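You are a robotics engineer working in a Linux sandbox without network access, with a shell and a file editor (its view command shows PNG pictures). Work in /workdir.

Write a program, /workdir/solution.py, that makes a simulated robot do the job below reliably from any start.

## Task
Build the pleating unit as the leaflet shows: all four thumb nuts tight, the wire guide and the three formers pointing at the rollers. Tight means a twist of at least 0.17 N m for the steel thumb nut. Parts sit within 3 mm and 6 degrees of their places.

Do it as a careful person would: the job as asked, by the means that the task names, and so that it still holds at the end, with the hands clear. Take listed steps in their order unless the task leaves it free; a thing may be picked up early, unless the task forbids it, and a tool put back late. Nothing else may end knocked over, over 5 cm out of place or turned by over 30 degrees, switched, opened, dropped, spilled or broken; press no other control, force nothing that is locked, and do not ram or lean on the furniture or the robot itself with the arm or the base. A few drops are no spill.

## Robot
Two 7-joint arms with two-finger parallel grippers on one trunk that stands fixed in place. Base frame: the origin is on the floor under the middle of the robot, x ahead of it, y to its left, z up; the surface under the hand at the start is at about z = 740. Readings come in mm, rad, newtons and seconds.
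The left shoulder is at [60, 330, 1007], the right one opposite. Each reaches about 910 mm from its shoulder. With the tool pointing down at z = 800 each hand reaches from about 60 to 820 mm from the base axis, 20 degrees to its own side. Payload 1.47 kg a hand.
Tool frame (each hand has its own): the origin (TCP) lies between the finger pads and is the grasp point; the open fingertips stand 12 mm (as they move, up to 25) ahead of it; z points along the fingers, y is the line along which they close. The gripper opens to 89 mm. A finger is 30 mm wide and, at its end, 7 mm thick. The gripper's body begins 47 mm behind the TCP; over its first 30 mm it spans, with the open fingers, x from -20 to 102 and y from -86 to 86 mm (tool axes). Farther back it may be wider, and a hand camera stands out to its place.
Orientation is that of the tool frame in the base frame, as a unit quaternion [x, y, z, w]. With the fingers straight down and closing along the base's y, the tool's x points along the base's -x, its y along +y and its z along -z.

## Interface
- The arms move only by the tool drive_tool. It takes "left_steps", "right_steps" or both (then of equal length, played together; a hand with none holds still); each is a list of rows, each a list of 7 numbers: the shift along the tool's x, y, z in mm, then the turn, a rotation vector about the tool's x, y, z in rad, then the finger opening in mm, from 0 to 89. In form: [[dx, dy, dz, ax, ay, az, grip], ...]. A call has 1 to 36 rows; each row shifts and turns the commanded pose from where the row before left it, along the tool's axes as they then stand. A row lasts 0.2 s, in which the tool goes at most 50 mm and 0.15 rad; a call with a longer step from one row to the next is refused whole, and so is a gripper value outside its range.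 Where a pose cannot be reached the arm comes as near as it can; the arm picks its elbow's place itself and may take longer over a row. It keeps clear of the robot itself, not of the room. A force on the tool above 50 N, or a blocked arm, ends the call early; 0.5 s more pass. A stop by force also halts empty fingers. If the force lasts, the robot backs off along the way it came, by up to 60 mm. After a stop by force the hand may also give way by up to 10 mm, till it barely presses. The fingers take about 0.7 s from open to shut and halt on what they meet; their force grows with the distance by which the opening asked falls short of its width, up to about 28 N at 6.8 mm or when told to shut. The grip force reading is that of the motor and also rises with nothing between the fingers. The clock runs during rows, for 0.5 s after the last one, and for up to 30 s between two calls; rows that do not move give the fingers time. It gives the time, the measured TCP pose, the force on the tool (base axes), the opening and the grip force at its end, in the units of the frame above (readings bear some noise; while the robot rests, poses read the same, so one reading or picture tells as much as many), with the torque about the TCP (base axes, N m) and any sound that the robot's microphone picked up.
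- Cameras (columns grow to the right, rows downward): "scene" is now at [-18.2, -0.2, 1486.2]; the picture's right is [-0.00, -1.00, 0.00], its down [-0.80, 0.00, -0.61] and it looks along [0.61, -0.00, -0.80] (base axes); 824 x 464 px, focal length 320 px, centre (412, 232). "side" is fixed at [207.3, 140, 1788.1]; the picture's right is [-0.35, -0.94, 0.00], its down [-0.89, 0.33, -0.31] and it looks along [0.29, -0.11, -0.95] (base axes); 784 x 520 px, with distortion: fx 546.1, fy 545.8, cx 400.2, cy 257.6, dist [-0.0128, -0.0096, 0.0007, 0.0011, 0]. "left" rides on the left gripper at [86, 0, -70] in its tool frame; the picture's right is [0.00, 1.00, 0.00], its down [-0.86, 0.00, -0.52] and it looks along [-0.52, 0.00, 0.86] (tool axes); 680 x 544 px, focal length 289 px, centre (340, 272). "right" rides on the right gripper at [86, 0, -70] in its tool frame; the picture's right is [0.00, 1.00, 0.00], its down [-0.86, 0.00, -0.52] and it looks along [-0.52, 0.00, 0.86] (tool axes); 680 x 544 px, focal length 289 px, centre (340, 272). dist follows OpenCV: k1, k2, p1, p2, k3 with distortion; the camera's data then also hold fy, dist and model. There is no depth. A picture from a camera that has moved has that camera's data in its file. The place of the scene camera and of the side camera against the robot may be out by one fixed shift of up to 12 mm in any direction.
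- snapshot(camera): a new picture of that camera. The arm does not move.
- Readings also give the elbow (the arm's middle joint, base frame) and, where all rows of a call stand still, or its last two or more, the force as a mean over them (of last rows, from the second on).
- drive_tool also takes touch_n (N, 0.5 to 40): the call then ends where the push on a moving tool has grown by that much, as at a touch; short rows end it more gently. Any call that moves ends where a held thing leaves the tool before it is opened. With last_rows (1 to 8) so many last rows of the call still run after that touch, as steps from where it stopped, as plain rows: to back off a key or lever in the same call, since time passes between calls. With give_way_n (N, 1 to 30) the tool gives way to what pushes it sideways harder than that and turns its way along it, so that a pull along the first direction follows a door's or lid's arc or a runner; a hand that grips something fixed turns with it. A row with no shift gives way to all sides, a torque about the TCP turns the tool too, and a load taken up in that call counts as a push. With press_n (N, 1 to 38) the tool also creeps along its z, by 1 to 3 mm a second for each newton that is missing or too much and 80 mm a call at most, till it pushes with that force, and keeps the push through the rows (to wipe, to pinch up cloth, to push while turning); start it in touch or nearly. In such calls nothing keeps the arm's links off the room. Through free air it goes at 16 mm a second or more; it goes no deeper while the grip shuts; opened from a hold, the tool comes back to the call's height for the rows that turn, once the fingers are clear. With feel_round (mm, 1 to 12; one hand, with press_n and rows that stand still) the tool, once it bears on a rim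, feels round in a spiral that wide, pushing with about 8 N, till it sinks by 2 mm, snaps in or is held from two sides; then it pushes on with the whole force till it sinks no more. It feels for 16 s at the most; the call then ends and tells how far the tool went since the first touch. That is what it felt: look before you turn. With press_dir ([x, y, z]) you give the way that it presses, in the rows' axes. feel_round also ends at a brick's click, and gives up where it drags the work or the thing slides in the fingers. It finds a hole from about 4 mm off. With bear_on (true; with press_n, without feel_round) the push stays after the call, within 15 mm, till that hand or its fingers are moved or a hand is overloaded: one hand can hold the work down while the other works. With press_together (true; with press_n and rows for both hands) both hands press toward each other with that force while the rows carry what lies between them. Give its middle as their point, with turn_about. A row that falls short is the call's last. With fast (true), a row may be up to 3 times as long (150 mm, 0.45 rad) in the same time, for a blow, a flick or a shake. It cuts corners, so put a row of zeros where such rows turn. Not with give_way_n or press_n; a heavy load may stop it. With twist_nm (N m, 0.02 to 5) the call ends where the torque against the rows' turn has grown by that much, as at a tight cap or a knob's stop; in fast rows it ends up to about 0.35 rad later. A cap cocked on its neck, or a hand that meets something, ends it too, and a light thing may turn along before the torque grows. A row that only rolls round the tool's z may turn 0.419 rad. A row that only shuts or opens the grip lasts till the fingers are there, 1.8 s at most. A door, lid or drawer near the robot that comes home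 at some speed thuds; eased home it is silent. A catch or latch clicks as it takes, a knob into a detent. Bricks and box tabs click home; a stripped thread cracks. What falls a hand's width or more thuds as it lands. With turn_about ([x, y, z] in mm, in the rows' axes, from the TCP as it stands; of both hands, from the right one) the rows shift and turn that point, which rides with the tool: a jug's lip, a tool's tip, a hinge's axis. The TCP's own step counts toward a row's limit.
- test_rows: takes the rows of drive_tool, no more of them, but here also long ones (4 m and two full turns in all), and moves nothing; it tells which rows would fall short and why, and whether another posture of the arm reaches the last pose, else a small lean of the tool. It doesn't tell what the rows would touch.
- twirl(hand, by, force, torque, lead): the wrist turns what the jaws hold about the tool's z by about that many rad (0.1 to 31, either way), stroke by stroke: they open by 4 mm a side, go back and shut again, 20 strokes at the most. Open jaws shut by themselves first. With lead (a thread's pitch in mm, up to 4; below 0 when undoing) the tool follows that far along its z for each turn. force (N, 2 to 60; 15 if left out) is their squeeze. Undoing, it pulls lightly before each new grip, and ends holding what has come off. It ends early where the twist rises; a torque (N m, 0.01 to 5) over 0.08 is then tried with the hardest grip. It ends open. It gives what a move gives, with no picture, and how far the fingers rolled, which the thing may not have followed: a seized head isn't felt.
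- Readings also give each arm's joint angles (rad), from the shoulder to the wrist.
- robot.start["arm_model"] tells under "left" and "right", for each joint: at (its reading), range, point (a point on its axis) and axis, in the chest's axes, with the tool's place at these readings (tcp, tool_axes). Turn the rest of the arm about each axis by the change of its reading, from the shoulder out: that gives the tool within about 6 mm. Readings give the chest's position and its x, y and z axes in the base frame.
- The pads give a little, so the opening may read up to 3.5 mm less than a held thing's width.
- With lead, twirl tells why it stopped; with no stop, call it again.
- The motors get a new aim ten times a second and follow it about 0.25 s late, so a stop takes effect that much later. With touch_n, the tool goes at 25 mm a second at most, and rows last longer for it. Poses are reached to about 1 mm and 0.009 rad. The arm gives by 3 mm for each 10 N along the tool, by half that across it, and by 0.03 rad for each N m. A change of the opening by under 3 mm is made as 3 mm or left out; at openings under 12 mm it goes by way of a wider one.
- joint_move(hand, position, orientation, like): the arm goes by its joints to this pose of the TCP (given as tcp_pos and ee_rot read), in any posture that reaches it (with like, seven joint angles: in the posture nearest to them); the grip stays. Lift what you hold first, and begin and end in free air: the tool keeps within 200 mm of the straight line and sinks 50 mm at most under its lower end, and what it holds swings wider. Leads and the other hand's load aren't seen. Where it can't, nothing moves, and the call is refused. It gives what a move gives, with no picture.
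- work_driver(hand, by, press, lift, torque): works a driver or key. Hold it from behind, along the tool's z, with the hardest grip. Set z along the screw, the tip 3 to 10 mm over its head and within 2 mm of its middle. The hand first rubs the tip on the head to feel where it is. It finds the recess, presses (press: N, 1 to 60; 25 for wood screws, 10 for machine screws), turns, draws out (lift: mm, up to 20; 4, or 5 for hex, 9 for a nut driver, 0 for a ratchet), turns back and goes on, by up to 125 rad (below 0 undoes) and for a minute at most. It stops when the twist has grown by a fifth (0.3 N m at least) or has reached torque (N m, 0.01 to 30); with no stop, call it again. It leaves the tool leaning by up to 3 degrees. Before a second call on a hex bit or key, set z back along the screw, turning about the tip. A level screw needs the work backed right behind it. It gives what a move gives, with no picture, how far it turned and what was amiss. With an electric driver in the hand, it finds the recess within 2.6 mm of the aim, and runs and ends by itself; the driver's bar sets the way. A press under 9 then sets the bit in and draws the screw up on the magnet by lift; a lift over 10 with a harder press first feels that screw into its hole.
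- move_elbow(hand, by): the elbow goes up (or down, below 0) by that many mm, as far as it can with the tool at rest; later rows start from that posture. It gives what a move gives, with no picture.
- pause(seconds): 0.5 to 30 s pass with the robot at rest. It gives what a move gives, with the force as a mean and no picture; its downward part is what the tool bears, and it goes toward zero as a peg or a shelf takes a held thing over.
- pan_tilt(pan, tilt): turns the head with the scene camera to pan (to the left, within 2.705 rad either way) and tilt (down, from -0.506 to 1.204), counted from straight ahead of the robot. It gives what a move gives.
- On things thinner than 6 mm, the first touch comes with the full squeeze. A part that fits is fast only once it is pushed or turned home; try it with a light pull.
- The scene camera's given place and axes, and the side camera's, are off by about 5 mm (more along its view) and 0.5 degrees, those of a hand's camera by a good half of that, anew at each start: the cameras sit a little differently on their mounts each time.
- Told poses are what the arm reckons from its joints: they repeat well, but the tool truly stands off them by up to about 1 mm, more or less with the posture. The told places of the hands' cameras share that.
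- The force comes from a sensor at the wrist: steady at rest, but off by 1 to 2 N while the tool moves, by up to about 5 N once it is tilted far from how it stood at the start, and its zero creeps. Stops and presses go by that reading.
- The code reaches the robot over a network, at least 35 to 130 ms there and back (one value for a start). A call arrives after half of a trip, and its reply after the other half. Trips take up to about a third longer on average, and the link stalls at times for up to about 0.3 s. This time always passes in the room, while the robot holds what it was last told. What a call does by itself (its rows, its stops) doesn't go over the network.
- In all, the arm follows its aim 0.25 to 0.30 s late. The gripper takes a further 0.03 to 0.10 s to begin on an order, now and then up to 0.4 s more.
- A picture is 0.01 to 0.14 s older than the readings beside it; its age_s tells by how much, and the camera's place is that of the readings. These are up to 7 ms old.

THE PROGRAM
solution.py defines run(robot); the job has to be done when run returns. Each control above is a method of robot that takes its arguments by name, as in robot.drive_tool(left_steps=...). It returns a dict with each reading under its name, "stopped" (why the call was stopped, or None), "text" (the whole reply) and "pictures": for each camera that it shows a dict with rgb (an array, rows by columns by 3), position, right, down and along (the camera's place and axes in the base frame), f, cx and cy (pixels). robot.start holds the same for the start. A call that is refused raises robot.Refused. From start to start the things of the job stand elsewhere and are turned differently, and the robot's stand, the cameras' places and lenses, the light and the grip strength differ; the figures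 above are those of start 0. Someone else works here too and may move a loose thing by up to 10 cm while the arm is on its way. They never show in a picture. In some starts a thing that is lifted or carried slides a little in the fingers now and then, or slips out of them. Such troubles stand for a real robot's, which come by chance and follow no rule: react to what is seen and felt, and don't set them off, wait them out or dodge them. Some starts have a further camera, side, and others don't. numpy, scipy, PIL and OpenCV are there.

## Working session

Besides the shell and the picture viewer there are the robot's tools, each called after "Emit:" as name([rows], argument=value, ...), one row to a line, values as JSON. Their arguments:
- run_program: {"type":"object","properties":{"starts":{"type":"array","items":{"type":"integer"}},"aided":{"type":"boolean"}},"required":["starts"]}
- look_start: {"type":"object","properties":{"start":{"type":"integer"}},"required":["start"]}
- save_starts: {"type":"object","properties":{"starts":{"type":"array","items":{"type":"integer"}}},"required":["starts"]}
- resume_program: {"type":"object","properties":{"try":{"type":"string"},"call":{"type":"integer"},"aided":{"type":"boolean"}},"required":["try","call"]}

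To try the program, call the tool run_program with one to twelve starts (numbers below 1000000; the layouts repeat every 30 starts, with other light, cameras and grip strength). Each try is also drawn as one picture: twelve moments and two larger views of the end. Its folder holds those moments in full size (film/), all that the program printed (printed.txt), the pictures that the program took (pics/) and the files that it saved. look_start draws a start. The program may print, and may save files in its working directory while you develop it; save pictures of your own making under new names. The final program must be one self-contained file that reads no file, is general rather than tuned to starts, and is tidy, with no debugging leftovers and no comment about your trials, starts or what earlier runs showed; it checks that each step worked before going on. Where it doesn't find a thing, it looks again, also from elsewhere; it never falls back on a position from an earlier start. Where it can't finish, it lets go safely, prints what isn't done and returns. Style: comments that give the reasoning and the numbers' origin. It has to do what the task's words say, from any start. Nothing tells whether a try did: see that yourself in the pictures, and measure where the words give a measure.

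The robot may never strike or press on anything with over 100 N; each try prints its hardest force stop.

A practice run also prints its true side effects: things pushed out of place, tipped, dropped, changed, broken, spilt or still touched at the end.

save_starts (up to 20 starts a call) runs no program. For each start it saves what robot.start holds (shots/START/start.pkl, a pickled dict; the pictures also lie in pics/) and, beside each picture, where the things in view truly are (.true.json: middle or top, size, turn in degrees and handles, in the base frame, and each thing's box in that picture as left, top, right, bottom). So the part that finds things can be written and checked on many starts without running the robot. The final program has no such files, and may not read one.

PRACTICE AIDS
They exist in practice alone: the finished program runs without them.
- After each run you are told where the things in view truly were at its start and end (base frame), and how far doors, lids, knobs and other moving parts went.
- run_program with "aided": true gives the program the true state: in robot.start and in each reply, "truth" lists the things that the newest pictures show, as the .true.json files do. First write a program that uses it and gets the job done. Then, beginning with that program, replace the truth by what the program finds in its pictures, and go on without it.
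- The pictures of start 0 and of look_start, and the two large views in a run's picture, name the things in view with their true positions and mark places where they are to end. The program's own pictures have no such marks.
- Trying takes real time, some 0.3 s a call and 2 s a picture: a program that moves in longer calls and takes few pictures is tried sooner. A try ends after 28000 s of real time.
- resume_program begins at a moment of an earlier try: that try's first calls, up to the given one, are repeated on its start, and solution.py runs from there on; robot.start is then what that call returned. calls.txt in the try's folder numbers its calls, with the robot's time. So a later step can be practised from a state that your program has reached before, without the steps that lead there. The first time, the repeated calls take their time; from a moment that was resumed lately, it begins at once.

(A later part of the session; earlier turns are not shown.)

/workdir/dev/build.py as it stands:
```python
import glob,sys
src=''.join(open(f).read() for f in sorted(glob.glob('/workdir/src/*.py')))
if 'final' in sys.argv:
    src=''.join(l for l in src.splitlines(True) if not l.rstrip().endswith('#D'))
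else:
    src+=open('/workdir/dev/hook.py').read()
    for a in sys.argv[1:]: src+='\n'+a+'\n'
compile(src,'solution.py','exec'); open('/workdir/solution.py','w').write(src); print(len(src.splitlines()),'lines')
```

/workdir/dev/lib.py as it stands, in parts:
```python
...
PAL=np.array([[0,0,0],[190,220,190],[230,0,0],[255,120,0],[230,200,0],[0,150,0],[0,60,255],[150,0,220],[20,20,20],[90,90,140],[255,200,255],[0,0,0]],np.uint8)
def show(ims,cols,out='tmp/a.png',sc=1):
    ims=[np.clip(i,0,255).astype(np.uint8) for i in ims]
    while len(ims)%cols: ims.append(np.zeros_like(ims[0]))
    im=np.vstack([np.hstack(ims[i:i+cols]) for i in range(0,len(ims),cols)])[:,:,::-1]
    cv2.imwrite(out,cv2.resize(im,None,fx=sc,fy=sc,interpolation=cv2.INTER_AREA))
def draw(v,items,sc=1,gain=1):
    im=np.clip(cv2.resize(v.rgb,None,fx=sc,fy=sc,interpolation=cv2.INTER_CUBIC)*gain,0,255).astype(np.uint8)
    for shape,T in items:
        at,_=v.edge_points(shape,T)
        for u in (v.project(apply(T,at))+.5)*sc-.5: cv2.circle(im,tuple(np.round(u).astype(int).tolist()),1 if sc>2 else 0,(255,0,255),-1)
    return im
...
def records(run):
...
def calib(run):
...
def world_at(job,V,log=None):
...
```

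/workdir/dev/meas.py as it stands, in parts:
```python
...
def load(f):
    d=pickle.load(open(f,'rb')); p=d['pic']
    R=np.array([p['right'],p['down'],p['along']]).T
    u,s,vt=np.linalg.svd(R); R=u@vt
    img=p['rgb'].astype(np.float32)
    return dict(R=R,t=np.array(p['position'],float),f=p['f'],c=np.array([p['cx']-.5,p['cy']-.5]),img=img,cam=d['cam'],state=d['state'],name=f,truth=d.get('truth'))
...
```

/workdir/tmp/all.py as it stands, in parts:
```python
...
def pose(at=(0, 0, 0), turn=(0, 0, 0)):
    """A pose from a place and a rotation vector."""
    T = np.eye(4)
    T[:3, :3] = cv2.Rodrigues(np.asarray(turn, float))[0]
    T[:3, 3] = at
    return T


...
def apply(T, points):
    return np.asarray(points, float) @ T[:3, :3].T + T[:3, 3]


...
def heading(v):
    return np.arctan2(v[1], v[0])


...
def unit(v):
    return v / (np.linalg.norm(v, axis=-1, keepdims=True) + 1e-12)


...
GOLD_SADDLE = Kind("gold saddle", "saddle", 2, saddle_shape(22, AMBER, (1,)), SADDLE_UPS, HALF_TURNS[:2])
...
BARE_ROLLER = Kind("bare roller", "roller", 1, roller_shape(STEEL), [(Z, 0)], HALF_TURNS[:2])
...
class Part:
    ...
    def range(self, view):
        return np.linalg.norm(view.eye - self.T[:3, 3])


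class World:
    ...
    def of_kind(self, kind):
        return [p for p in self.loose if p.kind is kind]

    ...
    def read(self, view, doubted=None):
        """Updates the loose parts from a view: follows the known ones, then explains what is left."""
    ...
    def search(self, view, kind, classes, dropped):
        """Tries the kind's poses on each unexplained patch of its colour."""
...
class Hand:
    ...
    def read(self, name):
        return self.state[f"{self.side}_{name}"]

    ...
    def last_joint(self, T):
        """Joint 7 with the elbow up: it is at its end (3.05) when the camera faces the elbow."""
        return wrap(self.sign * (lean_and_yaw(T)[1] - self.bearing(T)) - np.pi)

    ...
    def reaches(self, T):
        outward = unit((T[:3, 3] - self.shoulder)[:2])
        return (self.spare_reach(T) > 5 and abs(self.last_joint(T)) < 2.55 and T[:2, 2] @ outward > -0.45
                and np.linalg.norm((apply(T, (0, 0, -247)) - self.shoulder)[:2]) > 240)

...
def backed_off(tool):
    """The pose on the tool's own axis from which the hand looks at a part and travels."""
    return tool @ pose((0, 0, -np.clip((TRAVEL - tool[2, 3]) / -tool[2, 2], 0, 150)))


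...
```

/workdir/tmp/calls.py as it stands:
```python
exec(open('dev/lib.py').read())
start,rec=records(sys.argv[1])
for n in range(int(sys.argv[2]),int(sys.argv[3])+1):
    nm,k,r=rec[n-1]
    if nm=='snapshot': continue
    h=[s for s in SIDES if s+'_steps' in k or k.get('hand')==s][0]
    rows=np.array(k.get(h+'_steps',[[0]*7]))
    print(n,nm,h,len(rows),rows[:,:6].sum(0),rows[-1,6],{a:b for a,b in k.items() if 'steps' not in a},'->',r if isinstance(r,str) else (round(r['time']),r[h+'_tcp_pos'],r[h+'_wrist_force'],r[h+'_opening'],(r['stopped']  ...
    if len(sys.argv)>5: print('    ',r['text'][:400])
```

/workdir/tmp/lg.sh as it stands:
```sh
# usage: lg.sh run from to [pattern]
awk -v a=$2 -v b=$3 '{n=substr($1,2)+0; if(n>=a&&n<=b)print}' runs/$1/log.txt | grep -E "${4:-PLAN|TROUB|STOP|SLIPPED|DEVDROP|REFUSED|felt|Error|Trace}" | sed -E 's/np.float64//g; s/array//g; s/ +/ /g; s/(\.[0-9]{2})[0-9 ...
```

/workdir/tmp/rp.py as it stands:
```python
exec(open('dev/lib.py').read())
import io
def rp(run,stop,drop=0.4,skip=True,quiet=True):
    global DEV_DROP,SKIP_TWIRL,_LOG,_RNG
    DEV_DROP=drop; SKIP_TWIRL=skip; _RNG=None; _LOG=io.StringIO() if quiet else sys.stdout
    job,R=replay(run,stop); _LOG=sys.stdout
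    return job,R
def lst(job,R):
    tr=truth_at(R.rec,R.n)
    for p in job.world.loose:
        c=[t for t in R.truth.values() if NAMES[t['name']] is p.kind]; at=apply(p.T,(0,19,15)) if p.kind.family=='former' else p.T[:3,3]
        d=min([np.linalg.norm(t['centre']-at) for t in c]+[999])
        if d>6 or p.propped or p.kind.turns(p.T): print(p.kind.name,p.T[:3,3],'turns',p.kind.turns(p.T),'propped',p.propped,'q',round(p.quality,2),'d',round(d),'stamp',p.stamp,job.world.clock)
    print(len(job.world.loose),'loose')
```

Emit:
run_program(starts=[1,2], aided=true)

```text
start 1: the program ran to its end; ended at 61 s after 452 calls; force stops 0; side effects: none; picture: runs/015_start1/film.png
truly, at the start (base frame, mm): gold saddle middle [459.0, 315.0, 751.0], turned 48.0 degrees; gold saddle middle [357.0, -177.0, 751.0], turned 21.0 degrees; bare metal roller middle [685.0, 320.0, 764.0], turned -66.0 degrees; black saddle middle [389.0, 58.0, 756.0], turned 90.0 degrees; black saddle middle [420.0, -253.0, 756.0], turned 24.0 degrees; red rubber roller middle [747.0, 347.0, 764.0], turned -66.0 degrees; blue saddle middle [561.0, 186.0, 748.0], turned -111.0 degrees; blue saddle middle [670.0, -196.0, 748.0], turned 137.0 degrees; orange wire guide middle [740.0, -325.0, 761.0], turned 73.0 degrees; yellow pleat former middle [730.0, -106.0, 758.0], turned 27.0 degrees; green pleat former middle [634.0, -352.0, 756.0], turned -21.0 degrees; purple pleat former middle [773.0, -265.0, 755.0], turned -95.0 degrees; steel thumb nut middle [594.0, -174.0, 747.0], turned -169.0 degrees; steel thumb nut middle [474.0, -131.0, 747.0], turned -32.0 degrees; steel thumb nut middle [550.0, -254.0, 747.0], turned 69.0 degrees; steel thumb nut middle [543.0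, -409.0, 747.0], turned 161.0 degrees
truly, at the end (base frame, mm): gold saddle middle [459.0, 315.0, 751.0], turned 48.0 degrees; gold saddle middle [357.0, -177.0, 751.0], turned 21.0 degrees; bare metal roller middle [685.0, 320.0, 764.0], turned -66.0 degrees; black saddle middle [389.0, 58.0, 756.0], turned 90.0 degrees; black saddle middle [420.0, -253.0, 756.0], turned 24.0 degrees; red rubber roller middle [747.0, 347.0, 764.0], turned -66.0 degrees; blue saddle middle [561.0, 186.0, 748.0], turned -111.0 degrees; blue saddle middle [670.0, -196.0, 748.0], turned 137.0 degrees; orange wire guide middle [740.0, -325.0, 761.0], turned 73.0 degrees; yellow pleat former middle [730.0, -106.0, 758.0], turned 27.0 degrees; green pleat former middle [634.0, -352.0, 756.0], turned -21.0 degrees; purple pleat former middle [773.0, -265.0, 755.0], turned -95.0 degrees; steel thumb nut middle [594.0, -174.0, 747.0], turned -169.0 degrees; steel thumb nut middle [474.0, -131.0, 747.0], turned -32.0 degrees; steel thumb nut middle [550.0, -254.0, 747.0], turned 69.0 degrees; steel thumb nut middle [543.0, -409.0, 747.0], turned 161.0 degrees

start 2: the program ran to its end; ended at 51 s after 452 calls; force stops 0; side effects: none; picture: runs/015_start2/film.png
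truly, at the start (base frame, mm): gold saddle middle [354.0, 83.0, 751.0], turned -94.0 degrees; gold saddle middle [435.0, 90.0, 751.0], turned 151.0 degrees; bare metal roller middle [606.0, 302.0, 764.0], turned -99.0 degrees; black saddle middle [778.0, 329.0, 756.0], turned 152.0 degrees; black saddle middle [507.0, -489.0, 756.0], turned -52.0 degrees; red rubber roller middle [673.0, 291.0, 764.0], turned -99.0 degrees; blue saddle middle [441.0, 336.0, 748.0], turned 39.0 degrees; blue saddle middle [435.0, -203.0, 748.0], turned -50.0 degrees; orange wire guide middle [810.0, -302.0, 761.0], turned -49.0 degrees; yellow pleat former middle [766.0, -2.0, 758.0], turned 29.0 degrees; green pleat former middle [625.0, -359.0, 756.0], turned 110.0 degrees; purple pleat former middle [749.0, -166.0, 755.0], turned -177.0 degrees; steel thumb nut middle [519.0, -205.0, 747.0], turned -59.0 degrees; steel thumb nut middle [664.0, -214.0, 747.0], turned 129.0 degrees; steel thumb nut middle [675.0, -288.0, 747.0], turned 52.0 degrees; steel thumb nut middle [498.0, -324.0, 747.0], turned 1.0 degrees
truly, at the end (base frame, mm): gold saddle middle [354.0, 83.0, 751.0], turned -94.0 degrees; gold saddle middle [435.0, 90.0, 751.0], turned 151.0 degrees; bare metal roller middle [606.0, 302.0, 764.0], turned -99.0 degrees; black saddle middle [778.0, 329.0, 756.0], turned 152.0 degrees; black saddle middle [507.0, -489.0, 756.0], turned -52.0 degrees; red rubber roller middle [673.0, 291.0, 764.0], turned -99.0 degrees; blue saddle middle [441.0, 336.0, 748.0], turned 39.0 degrees; blue saddle middle [435.0, -203.0, 748.0], turned -50.0 degrees; orange wire guide middle [810.0, -302.0, 761.0], turned -49.0 degrees; yellow pleat former middle [766.0, -2.0, 758.0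], turned 29.0 degrees; green pleat former middle [625.0, -359.0, 756.0], turned 110.0 degrees; purple pleat former middle [749.0, -166.0, 755.0], turned -177.0 degrees; steel thumb nut middle [519.0, -205.0, 747.0], turned -59.0 degrees; steel thumb nut middle [664.0, -214.0, 747.0], turned 129.0 degrees; steel thumb nut middle [675.0, -288.0, 747.0], turned 52.0 degrees; steel thumb nut middle [498.0, -324.0, 747.0], turned 1.0 degrees
```

```bash
cd /workdir && python dev/build.py "SKIP_TWIRL=True" && cat > tmp/k19.py <<'E'
exec(open('dev/lib.py').read())
import collections
D=sum([pickle.load(open(f'runs/015_start{s}/probe.pkl','rb')) for s in(1,2)],[])
print(D[0][2].keys())
c=collections.Counter(re.sub(r'[\d.]+','#',r['text'])[:330] for _,_,r in D)
for k,v in c.most_common(9): print(v,repr(k))
E
python tmp/k19.py
```

```text
1960 lines
dict_keys(['stopped', 'text', 'every row is in reach', 'truth'])
785 'every row is in reach'
18 'right hand would fall short: row #, # (row #: the arm is stretched; short by # mm and # rad; another posture of the arm reaches the last pose)'
17 'right hand would fall short: row #, #, #, # (row #: the arm is stretched; short by # mm and # rad; another posture of the arm reaches the last pose)'
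10 'right hand would fall short: row #, #, #, #, #, # (row #: the arm is stretched; short by # mm and # rad; another posture of the arm reaches the last pose)'
8 'right hand would fall short: row #, #, #, #, # (row #: the arm is stretched; short by # mm and # rad; another posture of the arm reaches the last pose)'
6 'right hand would fall short: row #, #, #, #, #, #, #, # (row #: joint #, # at its end (# is at the shoulder); short by # mm and # rad; another posture of the arm reaches the last pose)'
4 'right hand would fall short: row #, #, #, #, #, #, #, #, #, # (row #: joint #, # at its end (# is at the shoulder); short by # mm and # rad; another posture of the arm reaches the last pose)'
3 'right hand would fall short: row #, #, #, #, #, #, #, #, # (row #: joint # at its end (# is at the shoulder); short by # mm and # rad; another posture of the arm reaches the last pose)'
3 'right hand would fall short: row #, #, #, #, #, #, #, # (row #: the arm would meet the other arm; short by # mm and # rad; another posture of the arm reaches the last pose)'
```

```bash
cd /workdir && cat >> tmp/k19.py <<'E'
job,V,rec=calib('013_start0'); h=job.hands[1]
rows=[]
for T,n,r in D:
    t=r['text']; ok=t.startswith('every')
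    bad=[] if ok else list(map(int,re.search(r'row ([\d, ]+) \(',t)[1].split(',')))
    why='' if ok else re.search(r'\(row \d+: (.*?);',t)[1]; sh=0 if ok else float(re.search(r'short by ([\d.]+)',t)[1])
    w=apply(T,(0,0,-247)); out=unit((T[:3,3]-h.shoulder)[:2])
    rows.append((h.reaches(T) and h.reaches(backed_off(T)),ok,n in bad,why,sh,T,w,bad,n))
R=[r for r in rows if r[0]]; print(len(R),sum(r[1] for r in R),'last bad',sum(r[2] for r in R),'| rejected',len(rows)-len(R),sum(r[1] for r in rows if not r[0]))
print(collections.Counter((r[3][:26],r[2]) for r in R if not r[1]))
for r in R:
    if not r[1] and (r[2] or 'stretch' not in r[3]): T=r[5]; print(T[:2,3].round(),'w',r[6].round(),'camz',T[2,0].round(2),'j7',round(h.last_joint(T),1),r[3][:24],r[4],r[7][0],r[7][-1],r[8])
E
python tmp/k19.py | tail -n +11 | head -60
```

```text
671 662 last bad 6 | rejected 229 123
Counter({('the arm would meet the oth', True): 4, ('the arm would meet the oth', False): 2, ('joint 2, 4 at its end (1 i', True): 1, ('joint 2, 4 at its end (1 i', False): 1, ('the arm would meet the rob', True): 1})
[357. 221.] w [158. 302. 894.] camz 0.87 j7 1.8 the arm would meet the o 29.0 12 19 19
[330. 273.] w [102. 293. 865.] camz 0.92 j7 1.6 the arm would meet the o 10.0 12 18 18
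[411. -93.] w [183. -91. 865.] camz 0.92 j7 1.1 joint 2, 4 at its end (1 10.0 8 17 17
[335.  59.] w [171. 218. 865.] camz 0.92 j7 2.1 the arm would meet the o 35.0 14 21 21
[359. 222.] w [131. 232. 865.] camz 0.92 j7 1.5 the arm would meet the o 8.0 12 17 17
[352. 357.] w [166. 225. 865.] camz 0.92 j7 0.8 the arm would meet the o 10.0 23 23 26
[360.  45.] w [137.  -6. 865.] camz 0.92 j7 1.1 joint 2, 4 at its end (1 28.0 15 20 29
[393. 385.] w [214. 243. 865.] camz 0.92 j7 0.6 the arm would meet the r 28.0 25 26 26
[548. 144.] w [414. 256. 945.] camz 0.71 j7 1.7 the arm would meet the o 9.0 16 17 19
```

```bash
cd /workdir && cat > tmp/k18.py <<'E'
exec(open('tmp/rp.py').read())
job,V,rec=calib('014_start14'); W=world_at(job,V)
def pr(): print([(p.T[:3,3].round(),round(np.degrees(heading(p.T[:3,0]))),round(p.quality,2)) for p in W.of_kind(BARE_ROLLER)])
pr(); ims=[]
for n in [n for n in sorted(V) if 28<n<62]:
    l=[x for x in open('runs/014_start14/log.txt') if x.startswith(f'[{n} ')]
    if any('hold' in x or 'seat ' in x for x in l): continue
    v=V[n](); 
    if n>57: W.dropped.add(GOLD_SADDLE)
    W.read(v); print(n,end=' '); pr(); ims=[draw(v,[(p.kind.shape,p.T) for p in W.loose]),PAL[v.paint]]
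show(ims,2)
E
python tmp/k18.py; echo 27;  tmp/lg.sh 014_start27 0 999 "DEVDROP|TROUB|STOP|NOPLAN" 140 | awk '{k=$3$4$5$6$7; if(k!=p||$3=="DEVDROP")print; p=k}' | head -24; echo 10; tmp/lg.sh 014_start10 0 999 "DEVDROP|TROUB|STOP|NOPLAN" 140 | awk '{k=$3$4$5$6$7; if(k!=p||$3=="DEVDROP")print; p=k}' | head -24
```

```text
[(array([667., 287., 764.]), 96, np.float64(0.87))]
31 [(array([667., 287., 764.]), 96, np.float64(0.87))]
51 [(array([674., 246., 756.]), 100, np.float64(0.68))]
60 [(array([668., 270., 756.]), 98, np.float64(0.7))]
27
[39 t=92] DEVDROP [ 446.4 -199.3 904.7] [([780.0, 4.0, 751.0], -22.0, 0), ([459.0, -215.0, 748.0], -130.0, 90)]
[39 t=92] TROUBLE dev drop
[107 t=215] DEVDROP [528.5 127.3 905.1] [([688.0, -62.0, 765.0], -90.0, 0), ([418.0, 91.0, 748.0], -83.0, 90)]
[107 t=215] TROUBLE dev drop
[138 t=288] DEVDROP [586.2 139.7 904.9] [([688.0, -62.0, 765.0], -90.0, 0), ([524.0, 143.0, 748.0], 171.0, 90)]
[138 t=288] TROUBLE dev drop
[209 t=434] DEVDROP [564.7 59.6 904.4] [([402.0, -112.0, 748.0], 35.0, 90), ([668.0, -424.0, 756.0], 73.0, 0)]
[209 t=434] TROUBLE dev drop
[223 t=458] DEVDROP [ 670.6 -376.3 904.7] [([402.0, -112.0, 748.0], 35.0, 90), ([709.0, -246.0, 748.0], 175.0, 90)]
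[223 t=458] TROUBLE dev drop
[294 t=604] DEVDROP [657.2 -57.1 905.2] [([688.0, 162.0, 792.0], -90.0, 0), ([614.0, -78.0, 762.0], -83.0, 90)]
[294 t=604] TROUBLE dev drop
[325 t=661] DEVDROP [553.9 -39.7 904.6] [([688.0, 162.0, 792.0], -90.0, 0), ([530.0, -14.0, 748.0], -127.0, 90)]
[325 t=661] TROUBLE dev drop
[452 t=888] DEVDROP [ 622. -137.6 904.9] [([564.0, -162.0, 747.0], -88.0, 0), ([661.0, -215.0, 747.0], 24.0, 0), ([604.0, -215.0, 747.0], 17
[452 t=888] TROUBLE dev drop
[643 t=1211] DEVDROP [506.1 57.4 905.2] [([393.0, 21.0, 752.0], -86.0, 90)]
[643 t=1211] TROUBLE dev drop
[664 t=1260] TROUBLE the left hand was stopped on its way: it fell short
10
[38 t=95] DEVDROP [484.4 81.6 905.2] [([452.0, 54.0, 751.0], 44.0, 0), ([519.0, -163.0, 751.0], -11.0, 0)]
[38 t=95] TROUBLE dev drop
[51 t=113] DEVDROP [613.7 191.5 904.8] [([591.0, 173.0, 765.0], 70.0, 0), ([519.0, -163.0, 751.0], -11.0, 0)]
[51 t=113] TROUBLE dev drop
[83 t=174] DEVDROP [ 561.4 -108.8 906.4] [([637.0, 212.0, 765.0], 90.0, 0), ([557.0, -141.0, 748.0], -98.0, 90)]
[83 t=174] TROUBLE dev drop
[241 t=461] DEVDROP [713. 251.9 904.9] [([722.0, 257.0, 748.0], -41.0, 0), ([638.0, -11.0, 816.0], 90.0, 0)]
[241 t=461] TROUBLE dev drop
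[254 t=477] DEVDROP [709.6 250. 905.3] [([719.0, 257.0, 748.0], -48.0, 0), ([638.0, -11.0, 816.0], 90.0, 0)]
[254 t=477] TROUBLE dev drop
[311 t=562] DEVDROP [ 622. -116.3 904.7] [([552.0, -84.0, 747.0], -70.0, 0), ([631.0, -48.0, 748.0], 169.0, 4), ([587.0, -247.0, 747.0], -74
[311 t=562] TROUBLE dev drop
[344 t=618] DEVDROP [ 610. -178.4 905.1] [([612.0, 212.0, 839.0], -33.0, 0), ([631.0, -47.0, 747.0], 169.0, 0), ([536.0, -189.0, 747.0], 6.0
[344 t=618] TROUBLE dev drop
[356 t=638] TROUBLE the fingers did not close properly on the thumb nut
[444 t=806] DEVDROP [473.1 39. 904.9] [([612.0, 212.0, 839.0], -33.0, 0), ([516.0, -178.0, 747.0], 1.0, 0), ([537.0, -190.0, 747.0], 5.0, 18
[444 t=806] TROUBLE dev drop
[474 t=853] DEVDROP [595.2 132.1 905.2] [([612.0, 212.0, 839.0], -33.0, 0), ([575.0, 108.0, 761.0], 23.0, 0), ([537.0, -190.0, 747.0], 5.0, 
[474 t=853] TROUBLE dev drop
[487 t=870] DEVDROP [604. 142.4 901.9] [([612.0, 212.0, 839.0], -33.0, 0), ([601.0, 141.0, 761.0], 9.0, 0), ([537.0, -190.0, 747.0], 5.0, 18
[487 t=870] TROUBLE dev drop
[500 t=892] TROUBLE the fingers did not close properly on the thumb nut
[579 t=1053] TROUBLE the fingers met something on their way to the thumb nut
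[609 t=1109] TROUBLE the left hand was stopped on its way: it fell short
```

View /workdir/tmp/a.png

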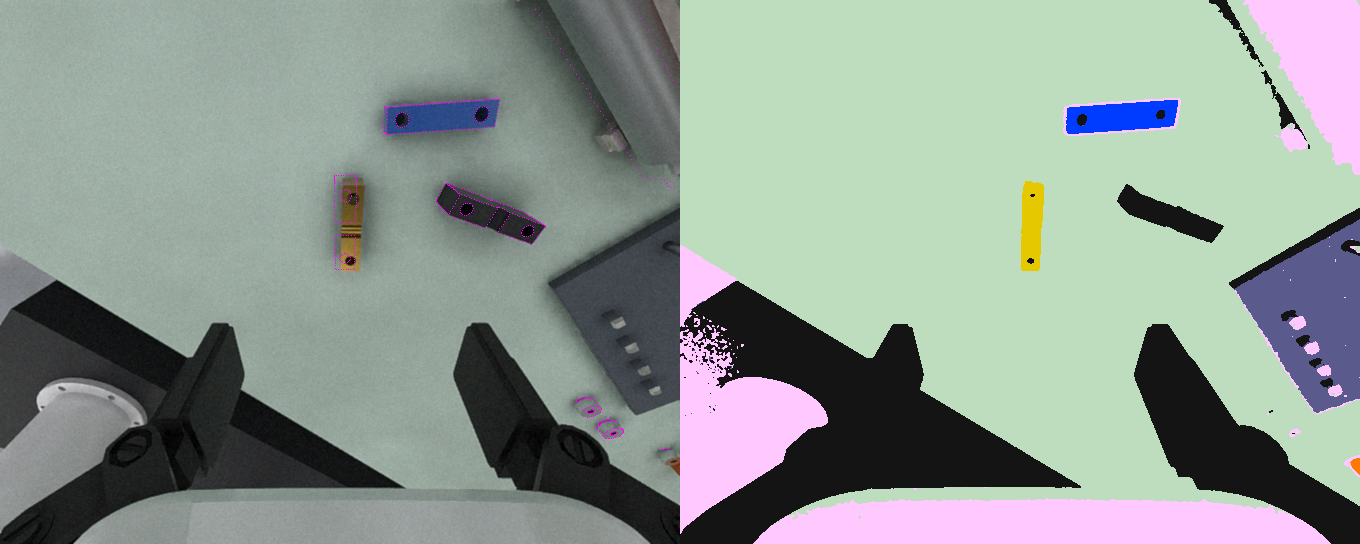

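```bash
cd /workdir && tmp/lg.sh 014_start27 643 668 "PLAN|TROUB|again" 190; tmp/lg.sh 014_start10 487 625 "PLAN|TROUB|DEVD" 170; echo; tmp/lg.sh 014_start10 626 999 "PLAN|TROUB|DEVD|again" 170 | head -40; cat > tmp/js.py <<'E'
exec(open('dev/lib.py').read())
start,rec=records(sys.argv[1]); h=sys.argv[2]
for n in range(int(sys.argv[3]),int(sys.argv[4])+1):
    nm,k,r=rec[n-1]
    if nm!='snapshot' and (h+'_steps' in k or k.get('hand')==h): print(n,nm,len(k.get(h+'_steps',[])),np.round(r[h+'_tcp_pos']),Rotation.from_quat(r[h+'_ee_rot']).as_matrix()[:,2],np.array(r[h+'_joint angles']),np.round(r[h+'_elbow']))
E
python tmp/js.py 014_start27 left 655 665;python tmp/js.py 014_start10 left 603 610
```

```text
[643 t=1211] TROUBLE dev drop
[646 t=1213] PLAN yellow former [403. -3. 752.] turns 2.0 q 0.93 left w 23.6 open 41.6 lean 30.0 G [-31.92 0. 27.35] cost 4.39 -> [385. 45. 767.] drop 0
[649 t=1226] again [-0.64 -0.8 0. ] 0.01 0.84 False True
[663 t=1255] PLAN yellow former [417. 45. 740.] turns 0.0 q 0.9 right w 23.6 open 41.6 lean 0.0 G [ 0. 0. 41.1] cost 0.11 -> yellow former drop 0
[664 t=1260] TROUBLE the left hand was stopped on its way: it fell short
[667 t=1262] PLAN yellow former [417. 45. 740.] turns 0.0 q 0.9 right w 23.6 open 41.6 lean 0.0 G [ 0. 0. 41.1] cost 0.11 -> yellow former drop 0
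[668 t=1264] TROUBLE the left hand was stopped on its way: it fell short
[487 t=870] DEVDROP [604. 142.4 901.9] [([612.0, 212.0, 839.0], -33.0, 0), ([601.0, 141.0, 761.0], 9.0, 0), ([537.0, -190.0, 747.0], 5.0, 180), ([612.0, -12.0, 839.0], -1
[487 t=870] TROUBLE dev drop
[490 t=872] PLAN thumb nut [596. 141. 765.] turns 1.5 q 0.77 left w 24.0 open 35.0 lean 30.62 G [ 0. -18.99 -11.25] cost 3.07 -> [465. 139. 771.] drop 0
[492 t=877] PLAN thumb nut [601. 141. 760.] turns 0.0 q 0.98 left w 24.0 open 35.0 lean 7.5 G [ 0. 13.92 23.42] cost 2.43 -> [453. 135. 770.] drop 0
[500 t=892] TROUBLE the fingers did not close properly on the thumb nut
[503 t=895] PLAN thumb nut [601. 141. 760.] turns 0.0 q 0.93 right w 24.0 open 35.0 lean 7.5 G [ 0. 9.95 23.95] cost 1.9 -> [460. 119. 771.] drop 0
[512 t=916] TROUBLE the fingers did not close properly on the thumb nut
[515 t=919] PLAN thumb nut [601. 142. 760.] turns 0.0 q 0.92 right w 24.0 open 35.0 lean 7.5 G [ 0. 13.92 23.42] cost 2.74 -> [472. 140. 770.] drop 0
[531 t=956] PLAN thumb nut [465. 129. 747.] turns 0.0 q 0.92 right w 24.0 open 42.0 lean 0.0 G [ 0. 0. 21.1] cost 0.38 -> far right thumb nut drop 0
[549 t=981] PLAN thumb nut [ 537. -187. 747.] turns 2.0 q 0.67 left w 24.0 open 42.0 lean 67.5 G [ 0. -12.75 -19.52] cost 6.37 -> [470. 109. 771.] drop 5.98
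[566 t=1014] PLAN thumb nut [725. 502. 747.] turns 2.0 q 0.8 left w 24.0 open 35.0 lean 0.0 G [ 0. -0. -21.1] cost 1.01 -> [465. 128. 768.] drop 0
[570 t=1026] PLAN thumb nut [500. 141. 752.] turns 1.0 q 0.78 right w 24.0 open 42.0 lean 67.5 G [ 0. -15.16 20.31] cost 5.03 -> [457. 141. 771.] drop 3.42
[573 t=1037] PLAN thumb nut [501. 137. 752.] turns 1.0 q 0.72 left w 24.0 open 31.0 lean 0.0 G [ 0. -16.1 13. ] cost 1.79 -> [454. 134. 768.] drop 0
[579 t=1053] TROUBLE the fingers met something on their way to the thumb nut
[582 t=1056] PLAN thumb nut [501. 138. 752.] turns 1.0 q 0.87 right w 24.0 open 31.0 lean 0.0 G [ 0. -16.1 13. ] cost 1.81 -> [471. 139. 768.] drop 0
[599 t=1086] PLAN thumb nut [470. 125. 752.] turns 1.0 q 0.85 left w 24.0 open 35.0 lean 52.5 G [ 0. -18.99 15.25] cost 4.46 -> [465. 109. 771.] drop 8.6
[609 t=1109] TROUBLE the left hand was stopped on its way: it fell short
[618 t=1124] PLAN thumb nut [470. 124. 752.] turns 1.0 q 0.8 right w 24.0 open 42.0 lean 0.0 G [ 0. -16.1 2. ] cost 0.71 -> [466. 129. 768.] drop 0

[636 t=1156] PLAN thumb nut [ 694. -159. 752.] turns 1.5 q 0.75 right w 24.0 open 31.0 lean 3.1 G [ 0. -18.61 4.26] cost 1.32 -> [465. 123. 771.] drop 0
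[649 t=1188] PLAN thumb nut [465. 127. 752.] turns 1.0 q 0.83 left w 24.0 open 35.0 lean 52.5 G [ 0. -18.99 15.25] cost 4.46 -> [465. 109. 771.] drop 8.6
[652 t=1201] again [0.03 0.02 0. ] 0.07 0.81 False True
[666 t=1225] PLAN thumb nut [464. 132. 747.] turns 0.0 q 0.78 left w 24.0 open 42.0 lean 0.0 G [ 0. 0. 21.1] cost 0.38 -> far left thumb nut drop 0
[668 t=1230] again [ 0.29 -0.1 0. ] 0.0 0.9 False True
[693 t=1282] PLAN purple former [ 754. -159. 740.] turns 0.0 q 0.83 right w 23.6 open 41.6 lean 7.5 G [ 0. 2.94 36.33] cost 0.42 -> purple former drop 0
[695 t=1285] again [ 0.05 -0.77 0. ] 0.0 0.86 False True
[713 t=1318] PLAN green former [ 765. -264. 740.] turns 0.0 q 0.82 right w 23.6 open 41.6 lean 0.0 G [ 0. -7. 38.1] cost 0.5 -> green former drop 0
[716 t=1328] again [-0.92 0.83 0. ] 0.01 0.78 False True
[724 t=1339] DEVDROP [ 712.2 -186.3 904.9] [([710.0, -315.0, 752.0], -32.0, 90)]
[724 t=1339] TROUBLE dev drop
[727 t=1341] PLAN green former [ 735. -321. 752.] turns 2.0 q 0.84 right w 34.0 open 52.0 lean 67.5 G [-16.76 22.18 15.5 ] cost 5.57 -> [360. 75. 774.] drop 0
[729 t=1349] again [ 0.08 -1.88 0. ] 0.02 0.82 False True
[736 t=1364] TROUBLE the right hand was stopped on its way: it fell short
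[745 t=1380] PLAN green former [ 737. -323. 752.] turns 2.0 q 0.8 right w 34.0 open 52.0 lean 0.0 G [18.29 0. 15.5 ] cost 1.56 -> [352. 60. 770.] drop 0
[747 t=1387] again [-1.67 0.36 0. ] 3.14 0.89 False True
[747 t=1387] PLAN green former [ 735. -323. 752.] turns 2.0 q 0.89 right w 34.0 open 52.0 lean 67.5 G [-16.76 22.18 15.5 ] cost 5.57 -> [360. 75. 774.] drop 0
[749 t=1392] again [ 1.34 -0.67 0. ] 0.04 0.81 False True
[763 t=1417] PLAN green former [366. 53. 752.] turns 1.0 q 0.88 right w 23.6 open 41.6 lean 52.5 G [ 0. 19.22 40.55] cost 3.08 -> [384. 53. 781.] drop 0
[764 t=1424] TROUBLE the right hand was stopped on its way: it fell short
[767 t=1426] PLAN green former [365. 52. 752.] turns 1.0 q 0.78 right w 23.6 open 41.6 lean 52.5 G [ 0. 19.22 40.55] cost 3.09 -> [384. 53. 781.] drop 0
[768 t=1429] TROUBLE the right hand was stopped on its way: it fell short
[771 t=1430] PLAN green former [365. 52. 752.] turns 1.0 q 0.77 right w 23.6 open 41.6 lean 52.5 G [ 0. 19.22 40.55] cost 3.09 -> [384. 53. 781.] drop 0
[772 t=1433] TROUBLE the right hand was stopped on its way: it fell short
[775 t=1435] PLAN green former [365. 52. 752.] turns 1.0 q 0.77 right w 23.6 open 41.6 lean 52.5 G [ 0. 19.22 40.55] cost 3.09 -> [384. 53. 781.] drop 0
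[776 t=1437] TROUBLE the right hand was stopped on its way: it fell short
[779 t=1439] PLAN green former [365. 52. 752.] turns 1.0 q 0.78 right w 23.6 open 41.6 lean 52.5 G [ 0. 19.22 40.55] cost 3.09 -> [384. 53. 781.] drop 0
[780 t=1441] TROUBLE the right hand was stopped on its way: it fell short
[783 t=1443] PLAN green former [365. 53. 752.] turns 1.0 q 0.77 right w 23.6 open 41.6 lean 52.5 G [ 0. 19.22 40.55] cost 3.09 -> [384. 53. 781.] drop 0
[784 t=1445] TROUBLE the right hand was stopped on its way: it fell short
[787 t=1447] PLAN green former [365. 53. 752.] turns 1.0 q 0.76 right w 23.6 open 41.6 lean 52.5 G [ 0. 19.22 40.55] cost 3.09 -> [384. 53. 781.] drop 0
[788 t=1450] TROUBLE the right hand was stopped on its way: it fell short
[791 t=1451] PLAN green former [365. 52. 752.] turns 1.0 q 0.77 right w 23.6 open 41.6 lean 52.5 G [ 0. 19.22 40.55] cost 3.09 -> [384. 53. 781.] drop 0
[792 t=1454] TROUBLE the right hand was stopped on its way: it fell short
655 drive_tool 5 [442.  81. 905.] [-0.21 -0.45 -0.87] [0.31 0.07 0.05 2.2  0.62 1.02 1.12] [ 128.  306. 1296.]
656 drive_tool 27 [256.  45. 843.] [ 0.86  0.   -0.5 ] [ 0.06 -0.65  1.48  2.83 -0.9   0.51  2.36] [-117.  288. 1243.]
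657 drive_tool 6 [386.  45. 797.] [ 0.86 -0.   -0.5 ] [-0.04  0.44  1.09  2.63 -2.    1.25  2.65] [ 210.  290. 1261.]
658 drive_tool 5 [385.  45. 774.] [ 0.86 -0.   -0.5 ] [ 0.03  0.55  1.    2.61 -2.06  1.32  2.69] [ 235.  281. 1243.]
659 drive_tool 7 [386.  45. 767.] [ 0.87 -0.   -0.5 ] [ 0.05  0.58  0.98  2.6  -2.08  1.34  2.7 ] [ 242.  277. 1237.]
660 drive_tool 1 [386.  45. 766.] [ 0.87 -0.   -0.5 ] [ 0.05  0.58  0.98  2.6  -2.08  1.34  2.7 ] [ 242.  277. 1237.]
661 drive_tool 6 [255.  45. 841.] [ 0.87 -0.   -0.5 ] [-0.25  0.27  1.77  2.76 -1.5   1.32  2.68] [ 140.  297. 1292.]
662 drive_tool 1 [255.  45. 842.] [ 0.86 -0.   -0.5 ] [-0.26  0.28  1.77  2.76 -1.5   1.33  2.68] [ 142.  298. 1291.]
664 drive_tool 29 [286. 160. 890.] [ 0.67 -0.   -0.74] [-1.64  1.04  2.63  3.11 -1.33  1.15  1.41] [  69.  561. 1194.]
603 drive_tool 3 [536. 240. 863.] [-0.39 -0.69 -0.61] [ 2.19 -0.94 -2.07  1.72  0.01  1.34 -2.01] [ 243.  509. 1159.]
604 drive_tool 4 [499. 175. 805.] [-0.39 -0.69 -0.61] [ 2.23 -0.97 -2.09  1.94  0.01  1.07 -2.01] [ 254.  504. 1151.]
605 drive_tool 11 [477. 137. 771.] [-0.39 -0.69 -0.61] [ 2.29 -1.01 -2.12  2.02  0.    0.93 -2.  ] [ 267.  497. 1140.]
606 drive_tool 1 [477. 137. 772.] [-0.39 -0.69 -0.61] [ 2.29 -1.01 -2.12  2.02  0.    0.93 -2.  ] [ 267.  497. 1141.]
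608 drive_tool 6 [536. 240. 868.] [-0.39 -0.69 -0.61] [ 2.19 -0.94 -2.06  1.72  0.02  1.35 -2.  ] [ 242.  508. 1161.]
609 drive_tool 22 [471.  36. 888.] [-0.03  0.51 -0.86] [ 3.06 -1.15 -1.66  1.5  -1.21  2.05 -0.24] [ 332.  299. 1124.]
610 drive_tool 1 [471.  36. 900.] [-0.03  0.51 -0.86] [ 3.06 -1.19 -1.59  1.48 -1.25  2.12 -0.23] [ 335.  299. 1116.]
```

```bash
cd /workdir && cat > tmp/k20.py <<'E'
exec(open('dev/lib.py').read())
job,V,rec=calib('013_start0')
for run in sys.argv[1:]:
    start,rec=records(run); A=[]
    for nm,k,r in rec:
        if nm!='drive_tool' or isinstance(r,str): continue
        for h in job.hands:
            if h.side+'_steps' in k:
                T=pose(r[h.side+'_tcp_pos'],Rotation.from_quat(r[h.side+'_ee_rot']).as_rotvec()); q=np.array(r[h.side+'_joint angles'])
                A.append([*abs(q),abs(q[6]-h.last_joint(T)),r[h.side+'_elbow'][2]])
    A=np.array(A); print(run,'p90',np.percentile(A[:,:8],90,0),'max',A[:,:8].max(0),A[:,8].min(), sum(r[0]=='joint_move' for r in rec))
print([ (j['range']) for j in start['arm_model']['left']] if isinstance(start['arm_model']['left'],list) else start['arm_model']['left']['range'])
E
python tmp/k20.py 013_start0 013_start5 013_start8 012_start10 014_start10 014_start27
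```

```text
013_start0 p90 [2.06 1.12 2.   2.1  1.07 1.43 1.32 0.55] max [2.44 1.32 2.31 2.42 1.23 1.53 2.27 0.71] 1058.9 4
013_start5 p90 [1.12 1.11 1.78 2.38 1.16 1.36 1.47 0.63] max [2.58 1.59 2.15 2.96 1.91 1.68 2.8  1.17] 991.0 4
013_start8 p90 [0.5  0.98 0.53 2.31 0.39 1.29 1.31 0.22] max [0.8  1.24 1.03 2.58 0.69 1.56 2.24 0.49] 1060.9 4
012_start10 p90 [0.6  0.89 0.85 2.39 0.52 1.35 1.77 0.32] max [2.11 1.19 2.6  2.75 1.03 1.67 2.56 0.64] 1101.0 5
014_start10 p90 [1.13 0.98 0.79 2.33 0.63 1.34 2.07 0.36] max [3.06 1.74 2.12 2.75 2.93 2.12 3.06 2.97] 956.9 6
014_start27 p90 [0.74 1.01 0.68 2.42 1.01 1.33 1.85 0.46] max [2.   1.39 2.75 3.16 2.55 1.81 3.06 2.52] 1018.0 5
[[-3.05433, 3.05433], [-2.02458, 2.05949], [-3.05433, 3.05433], [-0.05236, 3.15905], [-3.05433, 3.05433], [-1.65806, 3.10669], [-3.05433, 3.05433]]
```

```bash
cd /workdir && python - <<'E'
exec(open('dev/lib.py').read())
start,rec=records('014_start10'); last=None
for n in range(549,668):
    nm,k,r=rec[n-1]
    if nm=='snapshot':
        t=[(x['centre'],x['tilt']) for x in r['truth'] if 'nut' in x['name'] and x['centre'][2]<830]
        if t!=last: print(n,round(r.get('time',0)),k['camera'],t)
        last=t
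D=sum([pickle.load(open(f'runs/015_start{s}/probe.pkl','rb')) for s in(1,2)],[])
for _,n,r in [d for d in D if 'short' in d[2]['text']][:4]: print(n,r['text'][:170])
E
tmp/lg.sh 014_start10 492 515 "grip|fit|hold|again"; tmp/lg.sh 014_start10 618 636 "." ; python tmp/calls.py 014_start10 626 634 | cut -c1-200
```

```text
549 0 right [([537.0, -190.0, 747.0], 180)]
557 0 left [([537.0, -189.0, 747.0], 180)]
566 0 left [([501.0, 138.0, 752.0], 90)]
590 0 right [([504.0, 139.0, 752.0], 90)]
599 0 right [([470.0, 124.0, 752.0], 90)]
627 0 right [([470.0, 123.0, 752.0], 90)]
636 0 right [([465.0, 126.0, 752.0], 90)]
666 0 left [([464.0, 132.0, 747.0], 0)]
19 right hand would fall short: row 12, 13, 14, 15, 16, 17, 18, 19 (row 12: joint 2, 4 at its end (1 is at the shoulder); short by 12.0 mm and 0.122 rad; another posture of 
29 right hand would fall short: row 20, 21, 22, 23, 24, 25, 26, 27, 28, 29 (row 20: the arm is stretched; short by 20.0 mm and 0.07 rad; another posture of the arm reaches t
22 right hand would fall short: row 15, 16, 17, 18, 19, 20, 21, 22 (row 15: the arm would meet the robot's body; short by 13.0 mm and 0.07 rad; another posture of the arm re
22 right hand would fall short: row 19, 20 (row 19: the arm is stretched; short by 6.0 mm and 0.035 rad; another posture of the arm reaches the last pose)
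[492 t=877] again [ -58.73 -331.27 -17.62] 3.05 0.83 False False
[492 t=877] again [ 5.86 -0.71 -4.32] 3.13 0.98 False True
[494 t=884] again [ -64.6 -330.55 -13.3 ] 3.14 0.83 False False
[494 t=884] again [-0.57 0.04 0. ] 0.0 0.97 False True
[498 t=891] gripped thumb nut 23.8 24.0 [ 0.3 -0.32 0.06] [-0.7, -0.4, 1.1]
[499 t=891] fit 0.12 0.0
[499 t=891] hold [0.01 0. 0.01] [ 0. -0.02 0. ] 0.12 | est-true [-0.23 0.09 -0.63] yaw 9.0 tilt 0
[506 t=908] again [ -63.97 -330.75 -13.3 ] 3.14 0.83 False False
[506 t=908] again [-0.07 0.98 0. ] 0.0 0.9 False True
[510 t=915] gripped thumb nut 24.1 24.0 [0.89 0.48 0.16] [-0.1, 0.5, 0.7]
[511 t=915] fit 0.0 0.0
[511 t=915] hold [-0.07 -0. -0.02] [ 0. -0.01 0. ] 0.0 | est-true [-0.1 0.45 -0.61] yaw 9.0 tilt 0
[618 t=1124] PLAN thumb nut [470. 124. 752.] turns 1.0 q 0.8 right w 24.0 open 42.0 lean 0.0 G [ 0. -16.1 2. ] cost 0.71 -> [466. 129. 768.] drop 0
[622 t=1136] again [0.42 0.68 0. ] 0.02 0.81 False True
[626 t=1144] gripped thumb nut 23.0 24.0 [0.36 0.64 0. ] [-0.2, 0.2, 0.4]
[627 t=1144] fit 0.85 0.37
[627 t=1144] hold [0.94 0.14 0.39] [ 0. -1.16 -0.04] 0.67 | est-true [1. 1.89 0.41] yaw 149.0 tilt 90
[636 t=1156] PLAN thumb nut [ 694. -159. 752.] turns 1.5 q 0.75 right w 24.0 open 31.0 lean 3.1 G [ 0. -18.61 4.26] cost 1.32 -> [465. 123. 771.] drop 0
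626 drive_tool right 1 [0. 0. 0. 0. 0. 0.] 0.0 {} -> (1144, [471.7, 126.4, 768.1], [-0.2, 0.2, 0.4], 23.0, '')
628 drive_tool right 5 [   0.     0.  -136.9    0.     0.     0. ] 0.0 {} -> (1146, [471.5, 126.2, 905.8], [-0.3, 0.3, -0.1], 23.0, '')
629 drive_tool right 1 [-0.08 -5.95  5.23  0.    0.   -0.02] 0.0 {} -> (1146, [466.7, 129.6, 899.5], [-0.4, 0.3, 0.0], 23.0, '')
630 drive_tool right 5 [ -0.16  -0.23 101.75   0.     0.    -0.  ] 0.0 {} -> (1148, [466.4, 129.5, 797.4], [-0.4, 0.3, 0.1], 23.0, '')
631 drive_tool right 5 [ 0.01  0.02 23.    0.    0.    0.  ] 0.0 {'touch_n': 5} -> (1150, [465.6, 129.1, 774.6], [-0.4, 0.3, 0.0], 23.0, '')
632 drive_tool right 7 [ 0.    0.01 10.    0.    0.    0.  ] 0.0 {'touch_n': 4} -> (1152, [466.5, 129.3, 768.1], [-0.6, 0.2, 0.8], 23.0, 'stopped in row 7 (right hand): the force on the tool changed')
633 drive_tool right 1 [0. 0. 0. 0. 0. 0.] 35.0 {} -> (1153, [466.5, 129.3, 768.0], [-0.5, 0.2, 0.2], 35.3, '')
634 drive_tool right 6 [   0.     0.  -131.9    0.     0.     0. ] 35.0 {} -> (1155, [465.8, 129.4, 899.9], [-1.0, 0.7, 0.2], 35.3, '')
```

```bash
cd /workdir && tmp/lg.sh 014_start10 636 649 "."; python - <<'E'
exec(open('dev/lib.py').read())
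job,V,rec=calib('014_start10')
ims=[cv2.imread(f'runs/014_start10/fit499.jpg')[::2,::2,::-1]]+[V[n]().rgb for n in (566,636,[k for k in V if k>636][0])]
show(ims,2)
E
```

```text
[636 t=1156] PLAN thumb nut [ 694. -159. 752.] turns 1.5 q 0.75 right w 24.0 open 31.0 lean 3.1 G [ 0. -18.61 4.26] cost 1.32 -> [465. 123. 771.] drop 0
[649 t=1188] PLAN thumb nut [465. 127. 752.] turns 1.0 q 0.83 left w 24.0 open 35.0 lean 52.5 G [ 0. -18.99 15.25] cost 4.46 -> [465. 109. 771.] drop 8.6
```

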